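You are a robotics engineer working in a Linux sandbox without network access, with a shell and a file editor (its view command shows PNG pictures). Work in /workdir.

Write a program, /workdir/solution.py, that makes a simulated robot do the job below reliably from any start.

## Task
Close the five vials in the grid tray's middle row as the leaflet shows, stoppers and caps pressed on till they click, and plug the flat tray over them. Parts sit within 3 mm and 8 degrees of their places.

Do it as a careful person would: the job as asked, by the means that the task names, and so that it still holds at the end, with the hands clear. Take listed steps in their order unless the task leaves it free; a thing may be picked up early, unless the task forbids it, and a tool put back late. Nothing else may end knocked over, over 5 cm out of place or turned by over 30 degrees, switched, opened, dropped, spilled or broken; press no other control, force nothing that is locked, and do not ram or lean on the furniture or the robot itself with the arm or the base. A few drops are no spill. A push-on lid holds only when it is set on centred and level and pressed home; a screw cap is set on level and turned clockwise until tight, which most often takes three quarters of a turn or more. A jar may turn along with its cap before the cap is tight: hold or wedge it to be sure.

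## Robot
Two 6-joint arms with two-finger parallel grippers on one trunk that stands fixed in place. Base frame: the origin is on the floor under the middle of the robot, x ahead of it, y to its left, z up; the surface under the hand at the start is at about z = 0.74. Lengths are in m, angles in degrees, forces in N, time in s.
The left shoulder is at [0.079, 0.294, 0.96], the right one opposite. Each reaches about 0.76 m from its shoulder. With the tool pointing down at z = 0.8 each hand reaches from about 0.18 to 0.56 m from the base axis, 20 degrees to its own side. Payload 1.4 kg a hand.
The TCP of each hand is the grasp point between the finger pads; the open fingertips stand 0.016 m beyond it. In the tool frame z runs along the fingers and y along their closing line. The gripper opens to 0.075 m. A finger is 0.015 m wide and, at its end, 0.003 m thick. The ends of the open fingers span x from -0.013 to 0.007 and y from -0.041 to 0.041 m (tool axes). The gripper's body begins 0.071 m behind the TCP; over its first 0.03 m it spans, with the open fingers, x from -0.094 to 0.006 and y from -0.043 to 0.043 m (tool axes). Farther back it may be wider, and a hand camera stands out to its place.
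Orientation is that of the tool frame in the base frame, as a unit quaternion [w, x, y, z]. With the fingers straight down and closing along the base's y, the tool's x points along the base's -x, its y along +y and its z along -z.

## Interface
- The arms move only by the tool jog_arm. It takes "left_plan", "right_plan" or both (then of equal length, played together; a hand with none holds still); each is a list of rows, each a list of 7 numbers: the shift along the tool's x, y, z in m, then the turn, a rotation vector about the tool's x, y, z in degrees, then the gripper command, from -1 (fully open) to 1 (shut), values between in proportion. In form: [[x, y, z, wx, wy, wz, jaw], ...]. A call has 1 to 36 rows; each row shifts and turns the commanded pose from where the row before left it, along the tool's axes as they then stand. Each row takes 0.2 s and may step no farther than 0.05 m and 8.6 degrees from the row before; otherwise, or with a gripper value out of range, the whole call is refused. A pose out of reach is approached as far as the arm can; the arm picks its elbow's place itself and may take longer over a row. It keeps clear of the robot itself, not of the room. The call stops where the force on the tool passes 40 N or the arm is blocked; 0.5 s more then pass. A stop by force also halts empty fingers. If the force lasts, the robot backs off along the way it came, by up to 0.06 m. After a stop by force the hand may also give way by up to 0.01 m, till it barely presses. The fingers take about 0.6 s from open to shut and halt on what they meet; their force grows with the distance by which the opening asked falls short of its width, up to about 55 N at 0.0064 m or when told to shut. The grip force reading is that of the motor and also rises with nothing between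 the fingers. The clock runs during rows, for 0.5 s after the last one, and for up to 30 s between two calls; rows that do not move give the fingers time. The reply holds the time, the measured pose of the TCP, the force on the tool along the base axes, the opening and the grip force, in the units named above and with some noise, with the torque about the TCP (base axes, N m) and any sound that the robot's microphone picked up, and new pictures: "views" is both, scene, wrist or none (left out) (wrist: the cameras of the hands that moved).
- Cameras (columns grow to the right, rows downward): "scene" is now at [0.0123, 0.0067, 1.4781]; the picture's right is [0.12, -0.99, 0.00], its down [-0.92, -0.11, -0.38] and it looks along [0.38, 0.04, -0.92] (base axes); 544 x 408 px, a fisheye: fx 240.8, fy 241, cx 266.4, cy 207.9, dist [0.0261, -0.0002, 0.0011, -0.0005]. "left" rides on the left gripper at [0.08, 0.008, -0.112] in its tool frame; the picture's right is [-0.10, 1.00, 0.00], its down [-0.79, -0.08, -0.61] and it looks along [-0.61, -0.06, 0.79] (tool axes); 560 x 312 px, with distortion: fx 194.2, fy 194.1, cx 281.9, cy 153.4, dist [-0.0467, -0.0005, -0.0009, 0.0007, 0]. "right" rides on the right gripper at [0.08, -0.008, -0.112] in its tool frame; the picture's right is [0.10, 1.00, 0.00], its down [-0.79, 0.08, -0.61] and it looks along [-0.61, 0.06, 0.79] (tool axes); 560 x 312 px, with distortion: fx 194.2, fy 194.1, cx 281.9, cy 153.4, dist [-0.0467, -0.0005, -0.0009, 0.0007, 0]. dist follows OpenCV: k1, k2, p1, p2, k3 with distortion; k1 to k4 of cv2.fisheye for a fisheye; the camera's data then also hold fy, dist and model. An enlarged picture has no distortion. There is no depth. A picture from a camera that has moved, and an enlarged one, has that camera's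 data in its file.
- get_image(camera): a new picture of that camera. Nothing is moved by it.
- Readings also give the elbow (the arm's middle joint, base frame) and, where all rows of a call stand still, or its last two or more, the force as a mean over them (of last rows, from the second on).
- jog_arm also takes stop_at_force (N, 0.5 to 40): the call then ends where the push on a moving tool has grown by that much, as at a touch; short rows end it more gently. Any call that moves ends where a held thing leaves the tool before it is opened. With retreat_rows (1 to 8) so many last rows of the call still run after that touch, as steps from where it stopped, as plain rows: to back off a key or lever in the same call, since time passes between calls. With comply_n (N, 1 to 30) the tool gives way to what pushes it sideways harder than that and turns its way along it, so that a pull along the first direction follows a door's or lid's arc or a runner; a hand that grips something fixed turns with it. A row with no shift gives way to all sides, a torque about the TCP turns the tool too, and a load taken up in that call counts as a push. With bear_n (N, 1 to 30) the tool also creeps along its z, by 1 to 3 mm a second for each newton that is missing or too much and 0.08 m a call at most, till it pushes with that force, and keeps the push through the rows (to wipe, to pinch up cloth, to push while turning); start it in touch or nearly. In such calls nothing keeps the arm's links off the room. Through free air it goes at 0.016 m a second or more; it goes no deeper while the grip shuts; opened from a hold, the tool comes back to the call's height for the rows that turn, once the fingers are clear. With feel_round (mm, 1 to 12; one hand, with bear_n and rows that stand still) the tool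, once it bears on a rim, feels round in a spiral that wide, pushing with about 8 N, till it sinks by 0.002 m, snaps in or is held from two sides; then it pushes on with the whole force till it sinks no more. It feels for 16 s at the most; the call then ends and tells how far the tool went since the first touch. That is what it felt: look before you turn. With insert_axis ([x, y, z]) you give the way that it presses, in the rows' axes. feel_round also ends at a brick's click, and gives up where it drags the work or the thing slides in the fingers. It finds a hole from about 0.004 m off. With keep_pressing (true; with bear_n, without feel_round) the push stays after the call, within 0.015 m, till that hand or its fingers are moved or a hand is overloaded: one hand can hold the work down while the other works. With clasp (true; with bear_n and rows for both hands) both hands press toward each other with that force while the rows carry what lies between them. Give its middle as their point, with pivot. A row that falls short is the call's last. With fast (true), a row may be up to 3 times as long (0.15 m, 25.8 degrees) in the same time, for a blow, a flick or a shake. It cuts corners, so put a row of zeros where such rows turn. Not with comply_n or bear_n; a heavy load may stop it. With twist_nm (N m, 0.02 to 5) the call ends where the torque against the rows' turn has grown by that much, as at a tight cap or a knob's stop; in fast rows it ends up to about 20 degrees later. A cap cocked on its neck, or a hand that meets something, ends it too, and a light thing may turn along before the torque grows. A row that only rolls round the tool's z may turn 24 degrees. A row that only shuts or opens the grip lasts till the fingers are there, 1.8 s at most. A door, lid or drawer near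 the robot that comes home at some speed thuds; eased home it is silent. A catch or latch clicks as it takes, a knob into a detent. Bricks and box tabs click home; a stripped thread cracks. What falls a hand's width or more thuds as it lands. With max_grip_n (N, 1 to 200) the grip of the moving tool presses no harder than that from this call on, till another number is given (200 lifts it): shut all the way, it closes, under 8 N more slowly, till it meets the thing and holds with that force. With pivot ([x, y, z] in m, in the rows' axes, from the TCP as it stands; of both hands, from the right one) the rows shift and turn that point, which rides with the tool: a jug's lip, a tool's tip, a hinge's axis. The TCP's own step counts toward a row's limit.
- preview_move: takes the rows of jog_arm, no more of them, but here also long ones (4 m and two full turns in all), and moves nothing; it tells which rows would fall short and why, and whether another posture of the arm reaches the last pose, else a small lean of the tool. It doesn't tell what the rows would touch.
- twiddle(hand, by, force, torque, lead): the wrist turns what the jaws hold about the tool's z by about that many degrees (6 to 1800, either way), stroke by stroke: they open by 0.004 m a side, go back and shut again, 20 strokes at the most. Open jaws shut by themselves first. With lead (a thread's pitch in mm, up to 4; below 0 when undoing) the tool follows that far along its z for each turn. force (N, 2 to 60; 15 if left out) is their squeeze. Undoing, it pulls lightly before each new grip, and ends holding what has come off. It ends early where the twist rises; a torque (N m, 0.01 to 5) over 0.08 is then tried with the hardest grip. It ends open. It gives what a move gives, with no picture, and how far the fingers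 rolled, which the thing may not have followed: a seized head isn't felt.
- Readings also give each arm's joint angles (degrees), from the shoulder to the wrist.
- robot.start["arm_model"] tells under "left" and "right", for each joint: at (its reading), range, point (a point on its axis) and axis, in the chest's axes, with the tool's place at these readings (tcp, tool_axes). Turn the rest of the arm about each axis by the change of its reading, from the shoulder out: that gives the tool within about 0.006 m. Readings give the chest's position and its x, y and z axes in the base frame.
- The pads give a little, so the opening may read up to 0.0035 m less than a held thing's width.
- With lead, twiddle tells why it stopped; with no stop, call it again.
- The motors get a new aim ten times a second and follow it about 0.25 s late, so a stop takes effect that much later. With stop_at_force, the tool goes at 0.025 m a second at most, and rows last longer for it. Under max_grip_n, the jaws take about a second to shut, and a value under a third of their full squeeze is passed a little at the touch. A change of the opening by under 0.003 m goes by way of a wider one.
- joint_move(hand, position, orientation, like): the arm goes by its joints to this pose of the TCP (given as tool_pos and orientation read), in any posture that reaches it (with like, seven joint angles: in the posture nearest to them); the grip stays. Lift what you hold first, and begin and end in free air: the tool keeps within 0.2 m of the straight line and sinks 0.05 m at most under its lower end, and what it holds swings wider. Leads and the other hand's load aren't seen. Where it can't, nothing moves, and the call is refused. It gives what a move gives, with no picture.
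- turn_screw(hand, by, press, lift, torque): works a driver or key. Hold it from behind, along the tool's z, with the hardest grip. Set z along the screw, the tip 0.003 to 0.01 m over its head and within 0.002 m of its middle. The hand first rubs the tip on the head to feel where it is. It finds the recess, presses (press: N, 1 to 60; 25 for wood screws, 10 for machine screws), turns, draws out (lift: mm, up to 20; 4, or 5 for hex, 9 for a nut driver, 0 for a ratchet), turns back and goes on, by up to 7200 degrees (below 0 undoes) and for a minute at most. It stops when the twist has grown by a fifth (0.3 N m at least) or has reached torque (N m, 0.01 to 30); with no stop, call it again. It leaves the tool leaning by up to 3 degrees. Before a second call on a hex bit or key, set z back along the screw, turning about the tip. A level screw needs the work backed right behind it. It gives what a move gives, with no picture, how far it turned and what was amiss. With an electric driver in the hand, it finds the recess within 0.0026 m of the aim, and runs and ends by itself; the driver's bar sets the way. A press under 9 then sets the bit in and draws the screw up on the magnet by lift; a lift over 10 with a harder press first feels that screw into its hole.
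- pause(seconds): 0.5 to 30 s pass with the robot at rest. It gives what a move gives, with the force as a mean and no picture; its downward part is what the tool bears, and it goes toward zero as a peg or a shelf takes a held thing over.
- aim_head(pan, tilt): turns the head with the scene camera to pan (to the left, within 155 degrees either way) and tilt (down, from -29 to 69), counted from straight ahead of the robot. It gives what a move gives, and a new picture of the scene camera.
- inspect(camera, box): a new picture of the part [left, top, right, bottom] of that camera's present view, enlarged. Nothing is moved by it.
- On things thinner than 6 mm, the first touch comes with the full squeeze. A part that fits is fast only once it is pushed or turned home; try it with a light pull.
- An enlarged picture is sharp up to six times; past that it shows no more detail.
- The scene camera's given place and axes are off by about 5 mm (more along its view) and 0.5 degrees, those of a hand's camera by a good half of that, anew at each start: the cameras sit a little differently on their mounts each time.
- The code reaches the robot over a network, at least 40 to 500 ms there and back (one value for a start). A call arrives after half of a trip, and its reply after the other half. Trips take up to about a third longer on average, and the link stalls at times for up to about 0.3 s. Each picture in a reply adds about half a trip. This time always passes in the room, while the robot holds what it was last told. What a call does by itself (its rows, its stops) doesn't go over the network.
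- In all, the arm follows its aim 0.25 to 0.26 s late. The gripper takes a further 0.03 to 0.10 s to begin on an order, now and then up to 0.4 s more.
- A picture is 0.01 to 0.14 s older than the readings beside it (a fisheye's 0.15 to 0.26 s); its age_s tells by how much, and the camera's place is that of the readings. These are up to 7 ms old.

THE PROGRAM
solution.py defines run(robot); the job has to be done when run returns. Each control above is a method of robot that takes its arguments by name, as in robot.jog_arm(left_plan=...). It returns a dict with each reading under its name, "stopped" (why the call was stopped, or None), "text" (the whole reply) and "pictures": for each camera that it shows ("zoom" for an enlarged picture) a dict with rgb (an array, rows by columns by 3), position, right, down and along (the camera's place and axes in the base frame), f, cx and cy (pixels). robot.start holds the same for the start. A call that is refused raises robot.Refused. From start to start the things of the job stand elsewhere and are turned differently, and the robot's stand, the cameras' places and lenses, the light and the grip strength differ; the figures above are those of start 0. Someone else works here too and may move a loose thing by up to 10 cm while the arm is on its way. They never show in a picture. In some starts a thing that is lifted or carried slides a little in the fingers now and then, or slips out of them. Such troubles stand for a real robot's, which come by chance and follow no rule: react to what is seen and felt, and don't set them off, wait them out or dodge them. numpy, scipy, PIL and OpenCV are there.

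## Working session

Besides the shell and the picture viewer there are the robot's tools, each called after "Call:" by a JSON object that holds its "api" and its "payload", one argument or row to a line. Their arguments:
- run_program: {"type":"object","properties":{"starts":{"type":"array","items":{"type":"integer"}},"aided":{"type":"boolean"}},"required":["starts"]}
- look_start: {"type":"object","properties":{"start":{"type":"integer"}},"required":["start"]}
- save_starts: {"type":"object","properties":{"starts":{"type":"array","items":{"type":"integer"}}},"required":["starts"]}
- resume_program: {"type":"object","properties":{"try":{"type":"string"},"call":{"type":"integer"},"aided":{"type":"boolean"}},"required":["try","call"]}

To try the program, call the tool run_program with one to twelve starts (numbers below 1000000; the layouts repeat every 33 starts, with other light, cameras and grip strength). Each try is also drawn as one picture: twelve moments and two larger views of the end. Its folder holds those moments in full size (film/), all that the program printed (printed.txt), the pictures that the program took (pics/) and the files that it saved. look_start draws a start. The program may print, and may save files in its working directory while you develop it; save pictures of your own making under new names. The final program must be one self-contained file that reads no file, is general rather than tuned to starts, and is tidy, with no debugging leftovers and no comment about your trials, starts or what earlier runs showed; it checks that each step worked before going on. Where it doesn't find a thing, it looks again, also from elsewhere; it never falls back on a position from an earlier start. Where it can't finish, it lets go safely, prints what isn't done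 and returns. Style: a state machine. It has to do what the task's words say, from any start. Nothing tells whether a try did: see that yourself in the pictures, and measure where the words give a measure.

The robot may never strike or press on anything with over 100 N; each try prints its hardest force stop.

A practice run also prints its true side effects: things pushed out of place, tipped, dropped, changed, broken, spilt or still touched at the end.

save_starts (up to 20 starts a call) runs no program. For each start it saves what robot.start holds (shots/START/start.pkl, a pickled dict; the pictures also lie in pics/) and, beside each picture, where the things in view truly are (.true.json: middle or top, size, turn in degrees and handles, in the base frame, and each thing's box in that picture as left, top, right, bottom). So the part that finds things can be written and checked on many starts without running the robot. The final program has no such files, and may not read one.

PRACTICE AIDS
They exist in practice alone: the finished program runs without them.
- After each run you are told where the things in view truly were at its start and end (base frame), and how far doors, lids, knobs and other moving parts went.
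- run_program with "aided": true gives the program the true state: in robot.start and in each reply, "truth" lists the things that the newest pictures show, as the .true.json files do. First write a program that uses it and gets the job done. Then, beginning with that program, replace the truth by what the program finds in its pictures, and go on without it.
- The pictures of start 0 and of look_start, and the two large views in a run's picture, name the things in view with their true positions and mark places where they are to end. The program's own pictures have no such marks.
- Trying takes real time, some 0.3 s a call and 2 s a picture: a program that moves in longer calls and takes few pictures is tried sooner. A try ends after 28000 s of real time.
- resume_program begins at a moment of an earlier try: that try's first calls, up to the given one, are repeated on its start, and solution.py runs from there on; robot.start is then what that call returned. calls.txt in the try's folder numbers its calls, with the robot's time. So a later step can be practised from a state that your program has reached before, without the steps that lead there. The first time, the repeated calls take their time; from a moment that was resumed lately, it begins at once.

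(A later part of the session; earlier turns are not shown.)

```bash
cd /workdir && cat src/10_geometry.py src/20_models.py
```

```text
"""Closes five vials in the grid tray's middle row and plugs the cover tray over them."""
import itertools
import re
from collections import namedtuple
from contextlib import suppress
from dataclasses import dataclass
from enum import Enum
from functools import partial

import cv2
import numpy as np
from scipy.ndimage import map_coordinates, minimum_filter1d
from scipy.optimize import linear_sum_assignment
from scipy.spatial.distance import cdist
from scipy.spatial.transform import Rotation

MM = 1e-3
DEG = np.pi / 180
X, Y, Z = np.eye(3)
TABLE = 0.74


class Trouble(Exception):
    """A step did not work out as expected."""


# ---------------------------------------------------------------- geometry

def norm(v):
    return np.linalg.norm(v, axis=-1)


def unit(v):
    return v / (norm(v)[..., None] + 1e-12)


def wrap(angle, period=2 * np.pi):
    return (angle + period / 2) % period - period / 2


def bearing(v):
    return np.arctan2(v[..., 1], v[..., 0])


def turn(rotvec):
    return Rotation.from_rotvec(np.array(rotvec).reshape(-1, 3)).as_matrix().reshape(np.shape(rotvec) + (3,))


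def turn_of(matrix):
    return Rotation.from_matrix(matrix.reshape(-1, 3, 3)).as_rotvec().reshape(matrix.shape[:-1])


def combinations(*values):
    """One flat array for each list of values; together they run through every combination."""
    return [each.ravel() for each in np.meshgrid(*values, indexing="ij")]


def circle(count):
    angle = (np.arange(count) + 0.5) * 2 * np.pi / count
    return np.c_[np.cos(angle), np.sin(angle), np.zeros(count)]


def beyond(a, b):
    """The signed distance from a body that is bounded by two surfaces at right angles, given those from each."""
    return np.where((a > 0) & (b > 0), np.hypot(a, b), np.maximum(a, b))


class Pose:
    """A rigid placement, or an array of them; calling it carries points from its own frame to the outer one."""

    def __init__(self, p=(0.0, 0.0, 0.0), R=np.eye(3)):
        count = np.broadcast_shapes(np.shape(p)[:-1], np.shape(R)[:-2])
        self.p, self.R = np.zeros(count + (3,)) + p, np.zeros(count + (3, 3)) + R

    @staticmethod
    def stack(poses):
        return Pose(np.concatenate([pose.p.reshape(-1, 3) for pose in poses]),
                    np.concatenate([pose.R.reshape(-1, 3, 3) for pose in poses]))

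    def __call__(self, points):
        return points @ self.R.swapaxes(-1, -2) + (self.p if np.ndim(points) == 1 else self.p[..., None, :])

    def __matmul__(self, other):
        return Pose((self.R @ other.p[..., None])[..., 0] + self.p, self.R @ other.R)

    def __add__(self, shift):
        return Pose(self.p + shift, self.R)

    def __getitem__(self, index):
        return Pose(self.p[index], self.R[index])

    def __len__(self):
        return len(self.p)

    @property
    def inverse(self):
        return Pose(R=self.R.swapaxes(-1, -2)) @ Pose(-self.p)

    @property
    def axis(self):
        return self.R[..., 2]

    @property
    def tilt(self):
        return np.arccos(np.clip(self.R[..., 2, 2], -1, 1))

    def stepped(self, step):
        return Pose(self.p + step[..., :3], turn(step[..., 3:]) @ self.R)

    def step_to(self, other):
        return np.concatenate([other.p - self.p, turn_of(other.R @ self.R.swapaxes(-1, -2))], -1)


def spun(axis, angle):
    return Pose(R=turn(np.multiply.outer(angle, axis)))


def leaning(heading, pitch):
    """The tool with a level closing line and the fingers `pitch` off straight down, toward `heading`."""
    return spun(Z, heading) @ spun(Y, np.pi - pitch)


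def robust_fit(residual, x, spread, scale, rounds=3):
    """Gauss-Newton with Cauchy weights and a zero-mean prior of the given spread."""
    for _ in range(rounds):
        r = residual(x)
        jacobian = np.stack([(residual(x + 1e-6 * e) - r) / 1e-6 for e in np.eye(len(x))], 1)
        weighted = jacobian.T / (scale ** 2 + r ** 2)
        x = x - np.linalg.solve(weighted @ jacobian + np.diag(spread ** -2.0), weighted @ r + x / spread ** 2)
    return x


# ---------------------------------------------------------------- pictures

class View:
    """A picture with its lens and the pose (right, down, along) of its camera."""

    def __init__(self, picture, pose=None):
        self.rgb = np.asarray(picture["rgb"], np.float32)
        self.size = np.array(self.rgb.shape[1::-1])
        self.focal = np.array([picture["f"], picture.get("fy", picture["f"])])
        self.centre = np.array([picture["cx"], picture["cy"]]) - 0.5
        self.model = picture.get("model")
        self.dist = np.array(picture.get("dist", ()), float)
        u, _, v = np.linalg.svd(np.array([picture[axis] for axis in ("right", "down", "along")]).T)
        self.pose = Pose(picture["position"], u @ v) if pose is None else pose
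        self.clear = np.pad(np.ones(self.size[::-1] - 6, np.uint8), 3)
        self.tool = None

    def pixels(self, flat):
        """Pixels of points on the camera's plane at unit depth."""
        k, r2 = self.dist, (flat ** 2).sum(-1, keepdims=True)
        if self.model == "fisheye":
            r = np.sqrt(r2) + 1e-12
            a = np.arctan(r)
            flat = flat * a / r * (1 + k[0] * a ** 2 + k[1] * a ** 4 + k[2] * a ** 6 + k[3] * a ** 8)
        elif len(k):
            r2 = np.minimum(r2, 5.0)
            skew = k[[3, 2]]
            flat = flat * (1 + k[0] * r2 + k[1] * r2 ** 2 + k[4] * r2 ** 3 + 2 * (flat @ skew)[..., None]) + skew * r2
        return self.centre + self.focal * flat

    def flat(self, pixels):
        flat = (np.asarray(pixels, float) - self.centre) / self.focal
        if not len(self.dist):
            return flat
        undistort = cv2.fisheye.undistortPoints if self.model == "fisheye" else cv2.undistortPoints
        return undistort(flat.reshape(-1, 1, 2), np.eye(3), self.dist).reshape(flat.shape)

    def project(self, points):
        local = (np.asarray(points) - self.pose.p) @ self.pose.R
        return self.pixels(local[..., :2] / np.maximum(local[..., 2:], 1e-3))

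    def on_level(self, pixels, height):
        flat = self.flat(pixels)
        rays = np.concatenate([flat, np.ones_like(flat[..., :1])], -1) @ self.pose.R.T
        return self.pose.p + rays * (height - self.pose.p[2]) / rays[..., 2:]

    def shows(self, pixels):
        at = np.clip(pixels + 0.5, 0, self.size - 1).astype(int)
        return self.clear[at[..., 1], at[..., 0]] > 0

    def mask(self, corners, border=0):
        """Leaves the part of the picture that a convex body takes up, and `border` pixels more, out of all matching."""
        hull = cv2.convexHull(self.project(corners).clip(-5000, 5000).round().astype(np.int32))
        cv2.fillConvexPoly(self.clear, hull, 0)
        cv2.polylines(self.clear, [hull], True, 0, 2 * border + 1)

    def hide(self, shape, pose, border=2):
        for block in shape.blocks:
            self.mask(pose(block.points), border)

    def sample(self, points):
        """Colours at a grid of points in the room; zero outside the picture."""
        return cv2.remap(self.rgb, self.project(points).astype(np.float32), None, cv2.INTER_LINEAR)

    def scale_at(self, point):
        """Pixels per metre at a point."""
        return self.focal[0] / max((point - self.pose.p) @ self.pose.R[:, 2], 0.02)

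    def box_around(self, point, radius):
        """The box whose enlargement shows `radius` round the point."""
        local = self.pose.inverse(point)
        middle, half = local[:2] / local[2], radius / local[2]
        wanted = np.r_[middle - half, middle + half]
        box = np.r_[self.pixels(middle) - 5, self.pixels(middle) + 5]
        gain = 0.7 * self.focal[0] / (1 + (middle @ middle + half if self.model == "fisheye" else 0))
        for _ in range(12):
            corners = self.flat(box[[[0, 1], [2, 1], [0, 3], [2, 3]]])
            box += gain * (wanted - np.r_[corners.min(0), corners.max(0)])
            box = np.clip(box, [0, 0, 16, 16], np.r_[self.size - 16, self.size])
        return [int(round(v)) for v in box]


def blueness(rgb):
    return (rgb[..., 2] - rgb[..., 1]) / 100


def darkness(rgb):
    return -np.sqrt(np.maximum(rgb[..., 1], 0) / 30)


def whiteness(rgb):
    return rgb.min(-1) / 150


def greyness(rgb):
    return 4 * (rgb[..., 0] - rgb[..., 1]) / (rgb[..., 1] + 30)


def colours(rgb):
    """Brightness and two hues, for glass, whose edges may go either way."""
    red, green, blue = np.moveaxis(np.log(np.maximum(rgb, 0) + 20), -1, 0)
    return np.dstack([green, 2 * (red - green), 2 * (blue - green)])


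def find_edges(image, pixels, normals, reach):
    """Along each normal: the offset of the steepest fall (of colour pictures, change) and its size."""
    pace = 0.25 if reach <= 4 else 0.5
    gap = int(round(2 / pace))
    offsets = np.arange(-reach - 1, reach + 1.01, pace)
    at = pixels[:, None] + normals[:, None] * offsets[:, None]
    layers = np.moveaxis(np.atleast_3d(image), 2, 0)
    profiles = np.stack([map_coordinates(layer, [at[..., 1], at[..., 0]], order=1, mode="nearest")
                         for layer in layers], -1)
    fall = profiles[:, :-gap] - profiles[:, gap:]
    fall = fall[..., 0] if len(layers) == 1 else norm(fall)
    offsets = offsets[gap // 2:-gap // 2]
    peak = (fall * (1 - 0.4 * (offsets / reach) ** 2)).argmax(1)
    size = fall[np.arange(len(peak)), peak]
    weight = np.clip(fall - 0.5 * size[:, None], 0, None) * (abs(offsets - offsets[peak, None]) < 2.5) + 1e-9
    return weight @ offsets / weight.sum(1), size


def drawn(view, outline, pose):
    """A model's edge points, their pixels and their outward normals in the picture."""
    eye = pose.inverse(view.pose.p)
    points, outward = outline(eye)
    ahead = (pose(points) - view.pose.p) @ view.pose.axis > 15 * MM
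    points, outward = points[ahead], outward[ahead]
    pixels = view.project(pose(points))
    along = view.project(pose(points + 1e-5 * unit(np.cross(points - eye, outward)))) - pixels
    return points, pixels, unit(np.c_[along[:, 1], -along[:, 0]])


def seek(view, image, outline, guesses, shifts, pace, contrast):
    """The guesses, best first, each moved by that one of the shifts, `pace` apart, at which it meets most edges.

    Guesses count a little less the farther they are turned from the first.
    """
    down, right = np.gradient(np.atleast_3d(cv2.GaussianBlur(image, (0, 0), 0.8)), axis=(0, 1))
    power = 1 if image.ndim == 2 else 2
    fall = ((-right - 1j * down) ** power).sum(2) * view.clear
    fall = (fall / (abs(fall) + (contrast / power ** 2) ** power)).astype(np.complex64)
    fall = cv2.GaussianBlur(fall[..., None].view(np.float32), (0, 0), 0.6 * pace * view.scale_at(guesses.p[0]))
    found = []
    for guess in guesses:
        points, _, normals = (each[::1 + len(each) // 150] for each in drawn(view, outline, guess))
        at = np.clip(view.project(guess(points) + shifts[:, None]) + 0.5, 0, view.size - 1).astype(int)
        scores = (fall.view(np.complex64)[at[..., 1], at[..., 0], 0] @ (normals @ [1, -1j]) ** power).real
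        trust = 1 - 0.04 * np.tanh(norm(guesses[0].step_to(guess)[3:]) / (10 * DEG))
        found.append((trust * scores.max() / max(len(points), 1), guess + shifts[scores.argmax()]))
    return [pose for _, pose in sorted(found, key=lambda each: -each[0])]


def disc(axes, radius, pace):
    """Shifts all over a disc in the plane of the first two axes."""
    steps = np.arange(-(radius // pace), radius // pace + 1) * pace
    shifts = np.stack(combinations(steps, steps), -1)
    return shifts[norm(shifts) <= radius] @ axes[:, :2].T


def both_ways(most, pace):
    """Zero, and then steps to either side."""
    return np.r_[0, np.outer(np.arange(pace, 1.001 * most, pace), [1, -1]).ravel()]


class Match(namedtuple("Match", "pose share count")):
    """A fitted pose, with the share and the number of the model's edge points that the picture bears out."""

    @property
    def merit(self):
        return self.count * self.share


def best_of(matches):
    return max(matches, key=lambda match: match.merit, default=Match(None, 0.0, 0))


def match_edges(view, image, outline, guess, spread, reaches, contrast, axes=np.eye(3), start=None, centre=np.zeros(3)):
    """Moves a model from `guess`, or from `start`, till its edges lie on those of the picture.

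    `outline(eye)` gives edge points and their outward normals in the model's frame. `spread` tells how far
    `guess` may be off along `axes` and about them at the model's `centre`; `reaches` are the rounds' search widths.
    """
    frame, pivot, back = np.kron(np.eye(2), axes), guess @ Pose(centre), Pose(-centre)
    x = np.zeros(6) if start is None else frame.T @ pivot.step_to(start @ Pose(centre))
    scale = view.scale_at(pivot.p)
    share, count = 0.0, 0
    for reach in reaches:
        reach = max(2.0, np.ceil(reach * scale))
        points, pixels, normals = drawn(view, outline, pivot.stepped(frame @ x) @ back)
        keep = view.shows(pixels)
        if keep.sum() < 12:
            return Match(guess, 0.0, 0)
        points, pixels, normals = points[keep] - centre, pixels[keep], normals[keep]
        offset, size = find_edges(image, pixels, normals, reach)
        found, edges = size > contrast, pixels + normals * offset[:, None]

        def residual(trial):
            moved = view.project(pivot.stepped(frame @ trial)(points[found]))
            return ((moved - edges[found]) * normals[found]).sum(1)

        x = robust_fit(residual, x, np.asarray(spread) / 3, reach / 4)
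        count = int((abs(residual(x)) < max(0.8, 0.2 * MM * scale)).sum())
        share = count / len(points)
    return Match(pivot.stepped(frame @ x) @ back, share, count)


class Block:
    """A convex body: a level rectangle grown by the radii of (radius, height) pairs. All are given in mm."""

    def __init__(self, *profile, half=(0, 0), at=(0, 0)):
        radii, heights = np.array(profile, float).T * MM
        ring = circle(64)
        core = (np.r_[at, 0] + np.sign(ring) * np.r_[half, 0]) * MM
        self.points = np.concatenate([core + ring * r + Z * h for r, h in zip(radii, heights)])
        self.centre = np.r_[np.array(at) * MM, heights[[0, -1]].mean()]
        self.half = np.r_[np.array(half) * MM, np.ptp(heights) / 2]
        self.radius = radii.max()

    def distance(self, points):
        dx, dy, dz = np.moveaxis(abs(points - self.centre) - self.half, -1, 0)
        return beyond(beyond(dx, dy) - self.radius, dz)

    def balls(self):
        """Rows (x, y, z, radius) of balls that roughly fill the block."""
        half = np.maximum(self.half - Z * 0.6 * self.radius, 0)
        spans = [c + np.linspace(-h, h, 1 + int(np.ceil(h / (9 * MM)))) for c, h in zip(self.centre, half)]
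        return np.stack(combinations(*spans, self.radius), -1)

    def rim(self, eye):
        """Corners of the silhouette, and the outward normals of the planes through its sides and the eye."""
        across = np.linalg.svd((eye.clip(self.points.min(0), self.points.max(0)) - eye)[None])[2]
        local = (self.points - eye) @ across.T
        corners = self.points[cv2.convexHull((local[:, 1:] / local[:, :1]).astype(np.float32), returnPoints=False)[:, 0]]
        normals = unit(np.cross(corners - eye, np.roll(corners, -1, 0) - corners))
        return corners, normals * np.sign(normals @ (eye - self.centre))[:, None]

    def beside(self, points, eye):
        """How far outside the silhouette the points are seen."""
        return ((points - eye) @ self.rim(eye)[1].T).max(1)


class Shape:
    """A union of blocks."""

    def __init__(self, *blocks, pace=0.7 * MM):
        self.blocks, self.pace = blocks, pace
        self.points = np.concatenate([block.points for block in blocks])
        self.centre = (self.points.min(0) + self.points.max(0)) / 2
        self.size = norm(self.points - self.centre).max()
        self.height = self.points[:, 2].max()
        self.balls = np.concatenate([block.balls() for block in blocks])

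    def distance(self, points):
        return np.min([block.distance(points) for block in self.blocks], 0)

    def nearest(self, point):
        return point.clip(self.points.min(0), self.points.max(0))

    def outline(self, eye):
        """Points and normals of the silhouette as seen from `eye`."""
        rims = [block.rim(eye) for block in self.blocks]
        parts = []
        for corners, normals in rims:
            sides = np.roll(corners, -1, 0) - corners
            ends = np.cumsum(norm(sides))
            along = np.arange(self.pace / 2, ends[-1], self.pace)
            side = np.searchsorted(ends, along)
            points = corners[side] + sides[side] + unit(sides[side]) * (along - ends[side])[:, None]
            free = np.all([((points + 0.1 * MM * normals[side] - eye) @ other.T).max(1) > 0 for _, other in rims], 0)
            parts.append((points[free], normals[side[free]]))
        return joined(parts)


class Cloud:
    """A body made of balls, given as rows (x, y, z, radius)."""

    def __init__(self, balls):
        self.centres, self.radii = balls[:, :3], balls[:, 3]
        self.points = np.r_[self.centres - balls[:, 3:], self.centres + balls[:, 3:]]

    def distance(self, points):
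        return (cdist(points.reshape(-1, 3), self.centres) - self.radii).min(1).reshape(points.shape[:-1])


def placed(pose, balls):
    centres = pose(balls[:, :3])
    return np.concatenate([centres, np.broadcast_to(balls[:, 3:], centres[..., :1].shape)], -1)


def joined(outlines):
    return tuple(np.concatenate(each) for each in zip(*outlines))


# ---------------------------------------------------------------- shapes

STOPPER = Shape(Block((5.5, 0), (6.1, 0.7), (6.1, 8.9)), Block((9.35, 8.9), (9.35, 12.2), (8.75, 12.8)))
CAP = Shape(Block((12.6, 0), (12.6, 12.6), (11.6, 13.7)))
CAP_MOUTH = Shape(Block((10.3, 0), (10.3, 0.1)))
VIAL = Shape(Block((11, 0), (12.4, 1.5), (12.4, 32), (11.5, 35.5), (8, 40)), Block((8, 40), (8, 44)),
             Block((9.5, 44), (10, 44.5), (10, 47.3), (9.3, 48)), pace=MM)
VIAL_LIP = Shape(VIAL.blocks[-1])
CLOSED_VIAL = Shape(Block((13, 0), (13, 40)))
CLOSED_ROW = Shape(Block((14, 0), (14, 40), half=(88, 0)))
POWDER = Shape(Block((10.4, 1.5), (11.2, 2.5), (11.2, 13.2)), pace=MM)

POSTS = [Shape(Block((2.2, 0), (2.8, 0.6), (2.8, 10.3), at=(x, 0)), Block((6, 10.3), (6, 52.4), at=(x, 0)), pace=2 * MM)
         for x in (-122, 122)]
SLAB = Block((4.6, 52.3), (8.1, 53.8), (9.6, 57.3), (9.6, 65.7), (8.6, 68), (6.3, 69), half=(127.2, 17.5))
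COVER = Shape(SLAB, *POSTS[0].blocks, *POSTS[1].blocks, pace=3 * MM)
HOLLOW = Shape(Block((4, 66.2), (4, 66.4), half=(126, 16.6)), pace=4 * MM)
PIN_LENGTH = 10.3 * MM

STAND = Shape(Block((0.5, 0), (0.5, 2), half=(90, 40)),
              *(Block((0.5, 2), (0.5, 57), half=(3.5, 34.5), at=(x, 0)) for x in (-75.5, 75.5)), pace=4 * MM)
COVER_ON_STAND = Pose(4.7 * MM * Z)
LEAFLET = Shape(Block((1, 0), (1, 305), half=(1, 213)), pace=8 * MM)
LEAFLET_LEAN = spun(Y, 30.5 * DEG)
TRUNK = Shape(Block((20, 0), (20, 1020), half=(115, 340)), Block((20, 1020), (20, 1600), half=(90, 120)))

TRAY = Shape(Block((8, -28), (8, 0), half=(129, 56)))
TRAY_HALF = np.array([137, 64]) * MM
TRAY_TOP = TABLE + 28 * MM
HOLE_PITCH = 44 * MM
HOLE_RADIUS = 13 * MM
HOLES = np.array([[i * HOLE_PITCH, j * 38 * MM, 0] for j in (0, -1, 1) for i in range(-2, 3)])
SOCKETS = np.array([[-122, 0, 0], [122, 0, 0]]) * MM


def cover_outline(eye):
    """The silhouette, and the darker posts where they stand before the slab."""
    parts = [COVER.outline(eye)]
    for points, normals in (post.outline(eye) for post in POSTS if eye[2] < SLAB.centre[2]):
        before = SLAB.beside(points, eye) < 0
        parts.append((points[before], -normals[before]))
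    return joined(parts)


def hollow_cover_outline(eye):
    """The silhouette and, from above, the edge of the hollow."""
    return joined([shape.outline(eye) for shape in (COVER, HOLLOW) if shape is COVER or eye[2] > COVER.height + 20 * MM])


def straight_edge(a, b, count):
    return np.linspace(a, b, count + 2)[1:-1]


def across_sight(points, tangents, outward, eye):
    """Normals of edges that are square to the line of sight, on the side of `outward`."""
    normals = unit(np.cross(points - eye, tangents))
    return normals * np.sign((normals * outward).sum(-1))[:, None]


def tray_outline(eye):
    """Edges of the grid tray's top face; the normals point from white to dark."""
    out = np.tile(circle(16), (len(HOLES), 1))
    bore = np.repeat(HOLES, 16, 0) + out * HOLE_RADIUS
    chamfer_seen = ((eye - bore) * (Z - out)).sum(1) > 0
    points, normals = [bore + np.where(chamfer_seen[:, None], -Z, out) * MM], [-out]
    for axis, side in itertools.product((0, 1), (-1, 1)):
        normal, along = np.eye(3)[axis] * side, np.eye(3)[1 - axis] * (TRAY_HALF[1 - axis] - 8 * MM)
        middle = normal * (TRAY_HALF[axis] - 0.3 * MM) - Z * 0.3 * MM
        points.append(straight_edge(middle - along, middle + along, 12 + 14 * axis))
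        normals.append(np.tile(normal, (len(points[-1]), 1)))
    points, normals = np.concatenate(points), np.concatenate(normals)
    return points, across_sight(points, np.cross(Z, normals), normals, eye)


# ---------------------------------------------------------------- the hand, in the tool's frame

FULLY_OPEN = 75 * MM
FINGER_PLAY = 14 * MM
FINGER_TIP = 16 * MM
FINGER_FLAT = 6.5 * MM
FINGER_EDGE = np.array([[-21.6, 0, -4], [-9.4, 0, 11], [-4.5, 0, 16],
                        [6.3, 1.2, 16], [6.3, 2.8, 16], [6.5, 4.2, 7], [6.5, 6.2, -4]]) * MM


def finger_flare(back):
    """The x of a finger's flared edge, `back` behind its tip."""
    return np.interp(back, np.array([0, 36, 62, 90]) * MM, np.array([-4.5, -35, -82, -94]) * MM)


def finger_thickness(back):
    return np.interp(back, np.array([0, 33, 66, 90]) * MM, np.array([2.8, 9, 30, 30]) * MM)


def finger_section(opening, side, back, margin=0.0, count=2):
    return np.stack(combinations(np.linspace(finger_flare(back) - margin, FINGER_FLAT + margin, count),
                                 side * (opening / 2 + np.array([-margin, finger_thickness(back) + margin])),
                                 [FINGER_TIP - back]), -1)


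def finger_slabs(opening, margin):
    """Corners of the convex pieces of both fingers."""
    backs = np.array([0, 33, 48, 62, 88]) * MM - margin
    return [np.concatenate([finger_section(opening, side, back, margin) for back in pair])
            for side in (-1, 1) for pair in zip(backs, backs[1:])]


def fingertips_outline(eye):
    parts = []
    for side in (-1, 1):
        corners, out = (FINGER_EDGE + Y * FULLY_OPEN / 2) * [1, side, 1], Y * side
        for first, count, outward in ((0, 20, -out), (1, 12, -out), (3, 6, Z), (4, 14, out), (5, 14, out)):
            a, b = corners[first:first + 2]
            points = straight_edge(a, b, count)
            parts.append((points, across_sight(points, b - a, outward, eye)))
    return joined(parts)


def hand_balls(opening):
    """Balls that stand for the hand; they grow toward the wrist, whose place is less sure."""
    fingers = [finger_section(opening, side, back * MM, count=2 + back // 20)
               for side in (-1, 1) for back in (0, 7, 14, 22, 32, 42, 52, 64, 86)]
    body = np.stack(combinations(np.linspace(-94, 6, 4), np.linspace(-48, 48, 4), [-71, -101]), -1) * MM
    motors = [[-44, 0, z, 36] for z in (-120, -150, -180)]
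    stalk = [[x, 0, -122, 10] for x in (10, 30, 50, 70)]
    camera = [[88 + x, y, z - 122, 5.5] for x, z in ((7, 1), (-1, 7), (-7, -1), (1, -7)) for y in (-12, 12)]
    balls = np.r_[np.pad(np.concatenate(fingers + [body]), ((0, 0), (0, 1))), np.array(motors + stalk + camera) * MM]
    balls[:, 3] += MM + 0.025 * norm(balls[:, :3] - Z * FINGER_TIP)
    return balls


def pad_point(pitch, depth):
    """The middle of a leaning pad's level section, `depth` above its lowest corner."""
    pad = np.concatenate([finger_section(0, 0, back, count=60) for back in np.arange(0, 30, 0.25) * MM])
    height = leaning(0, pitch)(pad)[:, 2]
    return pad[abs(height - height.min() - depth) < 0.2 * MM].mean(0)
```

```bash
cd /workdir && cat src/30_arm.py
```

```text
# ---------------------------------------------------------------- arms

SHOULDER, UPPER_ARM, FOREARM, WRIST = 0.02 * X, 0.264 * Z, 0.245 * X + 0.06 * Z, 0.074 * X
LINKS = ((Z, SHOULDER), (Y, UPPER_ARM), (Y, FOREARM), (Y, WRIST), (Z, 0 * X), (X, 0 * X))
FLANGE = spun(Y, np.pi / 2) @ Pose([0.044, 0, 0.1663])
LOWEST_ANGLES = np.array([-135, -12, -60, -83, -72, -112]) * DEG
HIGHEST_ANGLES = np.array([135, 110, 62, 83, 72, 112]) * DEG
STIFFNESS = np.array([80, 100, 100, 10, 10, 10])
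MOST_FRICTION = np.array([20, 20, 11])
NO_LOAD = np.zeros((0, 4))


def link_frames(angles):
    """The frames at the ends of an arm's links, from its base."""
    steps = (spun(axis, angle) @ Pose(link) for (axis, link), angle in zip(LINKS, np.moveaxis(angles, -1, 0)))
    return list(itertools.accumulate(steps, Pose.__matmul__))


def joint_angles(tool):
    """The angles, elbow up, for a tool pose given from the arm's base; out of reach the arm comes out straight."""
    wrist = tool @ FLANGE.inverse
    swing = bearing(wrist.p)
    wrist = spun(Z, -swing) @ wrist
    R = wrist.R
    pitch, roll = np.arctan2(-R[..., 2, 0], R[..., 0, 0]), np.arctan2(-R[..., 1, 2], R[..., 1, 1])
    span = wrist.p - SHOULDER - spun(Y, pitch)(WRIST)
    upper, fore = norm(UPPER_ARM), norm(FOREARM)
    bend = np.arccos(np.clip((norm(span) ** 2 - upper ** 2 - fore ** 2) / (2 * upper * fore), -1, 1))
    shoulder = np.arctan2(span[..., 0], span[..., 2]) - np.arctan2(fore * np.sin(bend), upper + fore * np.cos(bend))
    elbow = bend - np.arctan2(FOREARM[0], FOREARM[2])
    return np.stack([swing, shoulder, elbow, pitch - shoulder - elbow, np.arcsin(R[..., 1, 0].clip(-1, 1)), roll], -1)


def slack(angles):
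    """How far the joints are from the nearest end of their ranges."""
    return np.minimum(angles - LOWEST_ANGLES, HIGHEST_ANGLES - angles).min(-1)


def rows_between(start, goal, jaw, pace):
    shift, spin = goal.p - start.p, turn_of(start.R.T @ goal.R)
    count = int(np.ceil(max(1, norm(shift) / pace, norm(spin) / min(8 * DEG, 5 * pace))))
    return [[*map(float, shift @ start.R @ turn(spin * i / count) / count), *map(float, spin / count / DEG), jaw]
            for i in range(count)]


class Kinematics:
    """Where the tool truly is at the angles that the motors read.

    The errors are: the joints' zeros, their sag, a shift and turn at the tool, and those of the head camera's frame.
    """
    SPREAD = np.r_[np.array([1.2, 1.5, 1.5, 3, 2, 3, 0.6, 0.6, 0.6, 0.4, 0.5]) * DEG,
                   [0.7 * MM] * 3, [0.3 * DEG] * 3, 8 * MM, 8 * MM, 2 * MM, 0.4 * DEG]
    USUAL_SAG = np.array([0.4, 0.3, 0.6, 0.9, 0.5]) * DEG

    def __init__(self, base, errors=0 * SPREAD):
        self.errors = errors
        self.base = spun(Z, errors[20]) @ Pose(base) + errors[17:20]
        self.tip = Pose().stepped(errors[11:17])

    def bend(self, angles):
        _, upper, elbow, wrist, yaw, _ = np.moveaxis(angles, -1, 0)
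        fore, pitch = np.cos(upper + elbow - 0.24), upper + elbow + wrist
        k = self.errors[6:11] + self.USUAL_SAG
        return self.errors[:6] + np.stack([0 * yaw, k[0] * np.sin(upper) + k[1] * fore, k[2] * fore,
                                           k[3] * np.cos(pitch) * np.cos(yaw), -k[4] * np.sin(pitch) * np.sin(yaw),
                                           0 * yaw], -1)

    def tool(self, angles):
        return self.base @ link_frames(angles + self.bend(angles))[-1] @ FLANGE @ self.tip

    def solve(self, tool):
        bent = joint_angles(self.base.inverse @ tool @ self.tip.inverse)
        return bent - self.bend(bent - self.bend(bent))

    def balls(self, angles, hand):
        """The balls of a hand, and some for the forearm, at each row of angles."""
        _, elbow, wrist, _, _, last = link_frames(angles + self.bend(angles))
        forearm = self.base(np.linspace(wrist.p, elbow.p, 6, axis=1)[:, :3])
        return np.concatenate([placed(self.base @ last @ FLANGE @ self.tip, hand),
                               np.insert(forearm, 3, 42 * MM, axis=2)], 1)


class Arm:
    """One arm, moved in true poses: a model fitted to its camera's pictures corrects the readings."""

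    def __init__(self, robot, side):
        self.robot, self.side = robot, side
        joints = np.array(robot.start["arm_model"][side]["point"]) + robot.start["chest position"]
        self.base = np.r_[joints[0, :2], joints[1, 2]]
        self.model = Kinematics(self.base)
        self.sightings, self.calibrated, self.snapped = [], False, False
        self.take(robot.start)
        self.aim, self.asked_opening = self.read, self.opening
        self.lens = robot.start["pictures"][side]
        self.given_mount = self.mount = self.read.inverse @ View(self.lens).pose
        outward = np.sign(self.base[1])
        self.park = leaning(65 * DEG * outward, 10 * DEG) + self.base + [0.1, 0.25 * outward, 0.04]

    def take(self, reply):
        w, x, y, z = reply[self.side + "_orientation"]
        self.read = Pose(reply[self.side + "_tool_pos"], Rotation.from_quat([x, y, z, w]).as_matrix())
        self.opening = reply[self.side + "_gripper_width"]
        self.force = np.array(reply.get(self.side + "_mean force", reply[self.side + "_ft_force"]))
        for sound in re.findall("snap|click|pop", str(reply.get("heard"))):
            self.snapped = sound != "pop"
        self.reply = reply

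    @property
    def angles(self):
        return joint_angles(self.read + -self.base)

    @property
    def pose(self):
        return self.model.tool(self.angles)

    def reading(self, angles):
        return link_frames(angles)[-1] @ FLANGE + self.base

    def angles_for(self, tool):
        angles = self.model.solve(tool)
        if slack(angles) < -5 * DEG:
            raise Trouble(f"the {self.side} arm cannot reach that far")
        return angles

    def learn(self, landmark, seen):
        """Refits the model, given where a landmark is and where it now seems to be."""
        self.sightings.append((self.angles, self.pose.inverse @ seen))
        angles, from_tool = zip(*self.sightings)
        angles, from_tool = np.array(angles), Pose.stack(from_tool)
        weight = np.r_[[1 / MM] * 3, [4 / DEG] * 3]

        def misses(errors):
            return ((Kinematics(self.base, errors).tool(angles) @ from_tool).step_to(landmark) * weight).ravel()

        errors = self.model.errors
        for scale in (5.0, 1.2):
            errors = robust_fit(misses, errors, Kinematics.SPREAD * scale, scale)
        if norm(misses(errors).reshape(-1, 6)[:, :3]).max() > 10 or norm(errors[17:19]) > 30 * MM:
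            raise Trouble(f"the {self.side} hand's views of the grid tray do not agree")
        self.model = Kinematics(self.base, errors)

    def drive(self, legs, rest=0, **options):
        """Takes the commanded pose through pairs of an aim and a pace, and then stands still for `rest` rows."""
        jaw, rows = float(np.clip(1 - 2 * self.asked_opening / FULLY_OPEN, -1, 1)), []
        for aim, pace in legs:
            rows += rows_between(self.aim, aim, jaw, pace)
            self.aim = aim
        rows += [[0, 0, 0, 0, 0, 0, jaw]] * rest
        for first in range(0, len(rows), 36):
            self.take(self.robot.jog_arm(**{self.side + "_plan": rows[first:first + 36]}, **options))
            if self.reply["stopped"] or "out of reach" in self.reply["text"]:
                self.aim = self.read
                raise Trouble(f"the {self.side} arm stopped short ({self.reply['stopped'] or 'out of reach'})")

    def follow(self, route, rest=0):
        """Moves through free air along pairs of joint angles and a pace."""
        self.drive([(self.reading(angles), pace) for angles, pace in route], rest)
        self.aim = self.aim.stepped(0.3 * self.aim.step_to(self.read))

    def nudge(self, step, pace=6 * MM, rest=1):
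        """Adds a shift, or a shift and a turn, to the commanded pose."""
        self.drive([(self.aim.stepped(np.r_[step, np.zeros(6 - len(step))]), pace)], rest)

    def step_at(self, point, shift, spin):
        """The step of the tool that shifts a point of it, and turns it about that point."""
        return np.r_[shift - np.cross(spin, self.pose.R @ point), spin]

    def slide(self, goal, pace=8 * MM, rest=1):
        """Moves straight to a pose near by."""
        self.nudge(self.read.step_to(self.reading(self.angles_for(goal))), pace, rest)

    def settle(self, goal, within, point=np.zeros(3), tries=6, turn_within=1.2 * DEG):
        """Corrects for the joints' friction till a point of the tool is where it would be at `goal`, or the hand is held up."""
        for _ in range(tries):
            miss, spin = goal(point) - self.pose(point), self.pose.step_to(goal)[3:]
            if norm(miss / within) < 1 and norm(spin) < turn_within:
                break
            self.nudge(self.step_at(point, 0.7 * miss, 0.5 * spin))
            if norm(self.force / MOST_FRICTION) > 1:
                self.relax()
                break

    def give(self, point, force):
        """The step of the commanded pose by which the soft joints press a point of the tool with that force."""
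        moved = self.reading(self.angles + 1e-5 * np.eye(6))
        torques = (moved(point) - self.read(point)) @ force / 1e-5
        return torques / STIFFNESS @ self.read.step_to(moved) / 1e-5

    def relax(self, rest=0):
        self.drive([(self.read, 12 * MM)], rest)

    def grip(self, opening, force=200):
        self.asked_opening = min(opening, FULLY_OPEN)
        self.drive([], 3, max_grip_n=force)

    def body(self, tool, opening, load=NO_LOAD):
        """The hand, its load and the forearm, as a thing in the other arm's way."""
        balls = self.model.balls(self.model.solve(tool[None]), np.r_[hand_balls(opening) + [0, 0, 0, 6 * MM], load])
        return Thing(Cloud(balls[0]), Pose())

    def hide_in(self, view):
        ring, joints = circle(12) @ view.pose.R.T, self.model.base(Pose.stack(link_frames(self.angles)).p)
        for *centre, radius in placed(self.pose, hand_balls(self.opening)):
            view.mask(centre + ring * (radius + 10 * MM))
        for first, second in zip(joints[:3], joints[1:]):
            view.mask(np.r_[first + ring * 55 * MM, second + ring * 55 * MM])

    def as_view(self, picture):
        view = View(picture)
        self.read = view.pose @ self.given_mount.inverse
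        view.tool = self.pose
        view.pose = view.tool @ self.mount
        for slab in finger_slabs(self.opening, 0.8 * MM):
            view.mask(view.tool(slab))
        return view

    def look(self):
        return self.as_view(self.robot.get_image(camera=self.side)["pictures"][self.side])

    def enlarge(self, point, radius):
        box = View(self.lens, self.pose @ self.mount).box_around(point, radius)
        return self.robot.inspect(camera=self.side, box=box)["pictures"]["zoom"]

    def look_at(self, point, radius):
        return self.as_view(self.enlarge(point, radius))

    def find_mount(self):
        """Finds where the camera sits from a picture of the open fingertips."""
        view = View(self.enlarge(self.pose(Z * 8 * MM), 32 * MM), self.given_mount)
        match = best_of(match_edges(view, darkness(view.rgb), fingertips_outline, Pose(shift * MM * X),
                                    [0.02] * 3 + [0.5 * DEG] * 3, (6 * MM, 3 * MM, MM, 0, 0), 0.12) for shift in (0, 4, -4))
        if match.share > 0.6:
            self.mount = match.pose.inverse @ self.given_mount
        return match.share > 0.6
```

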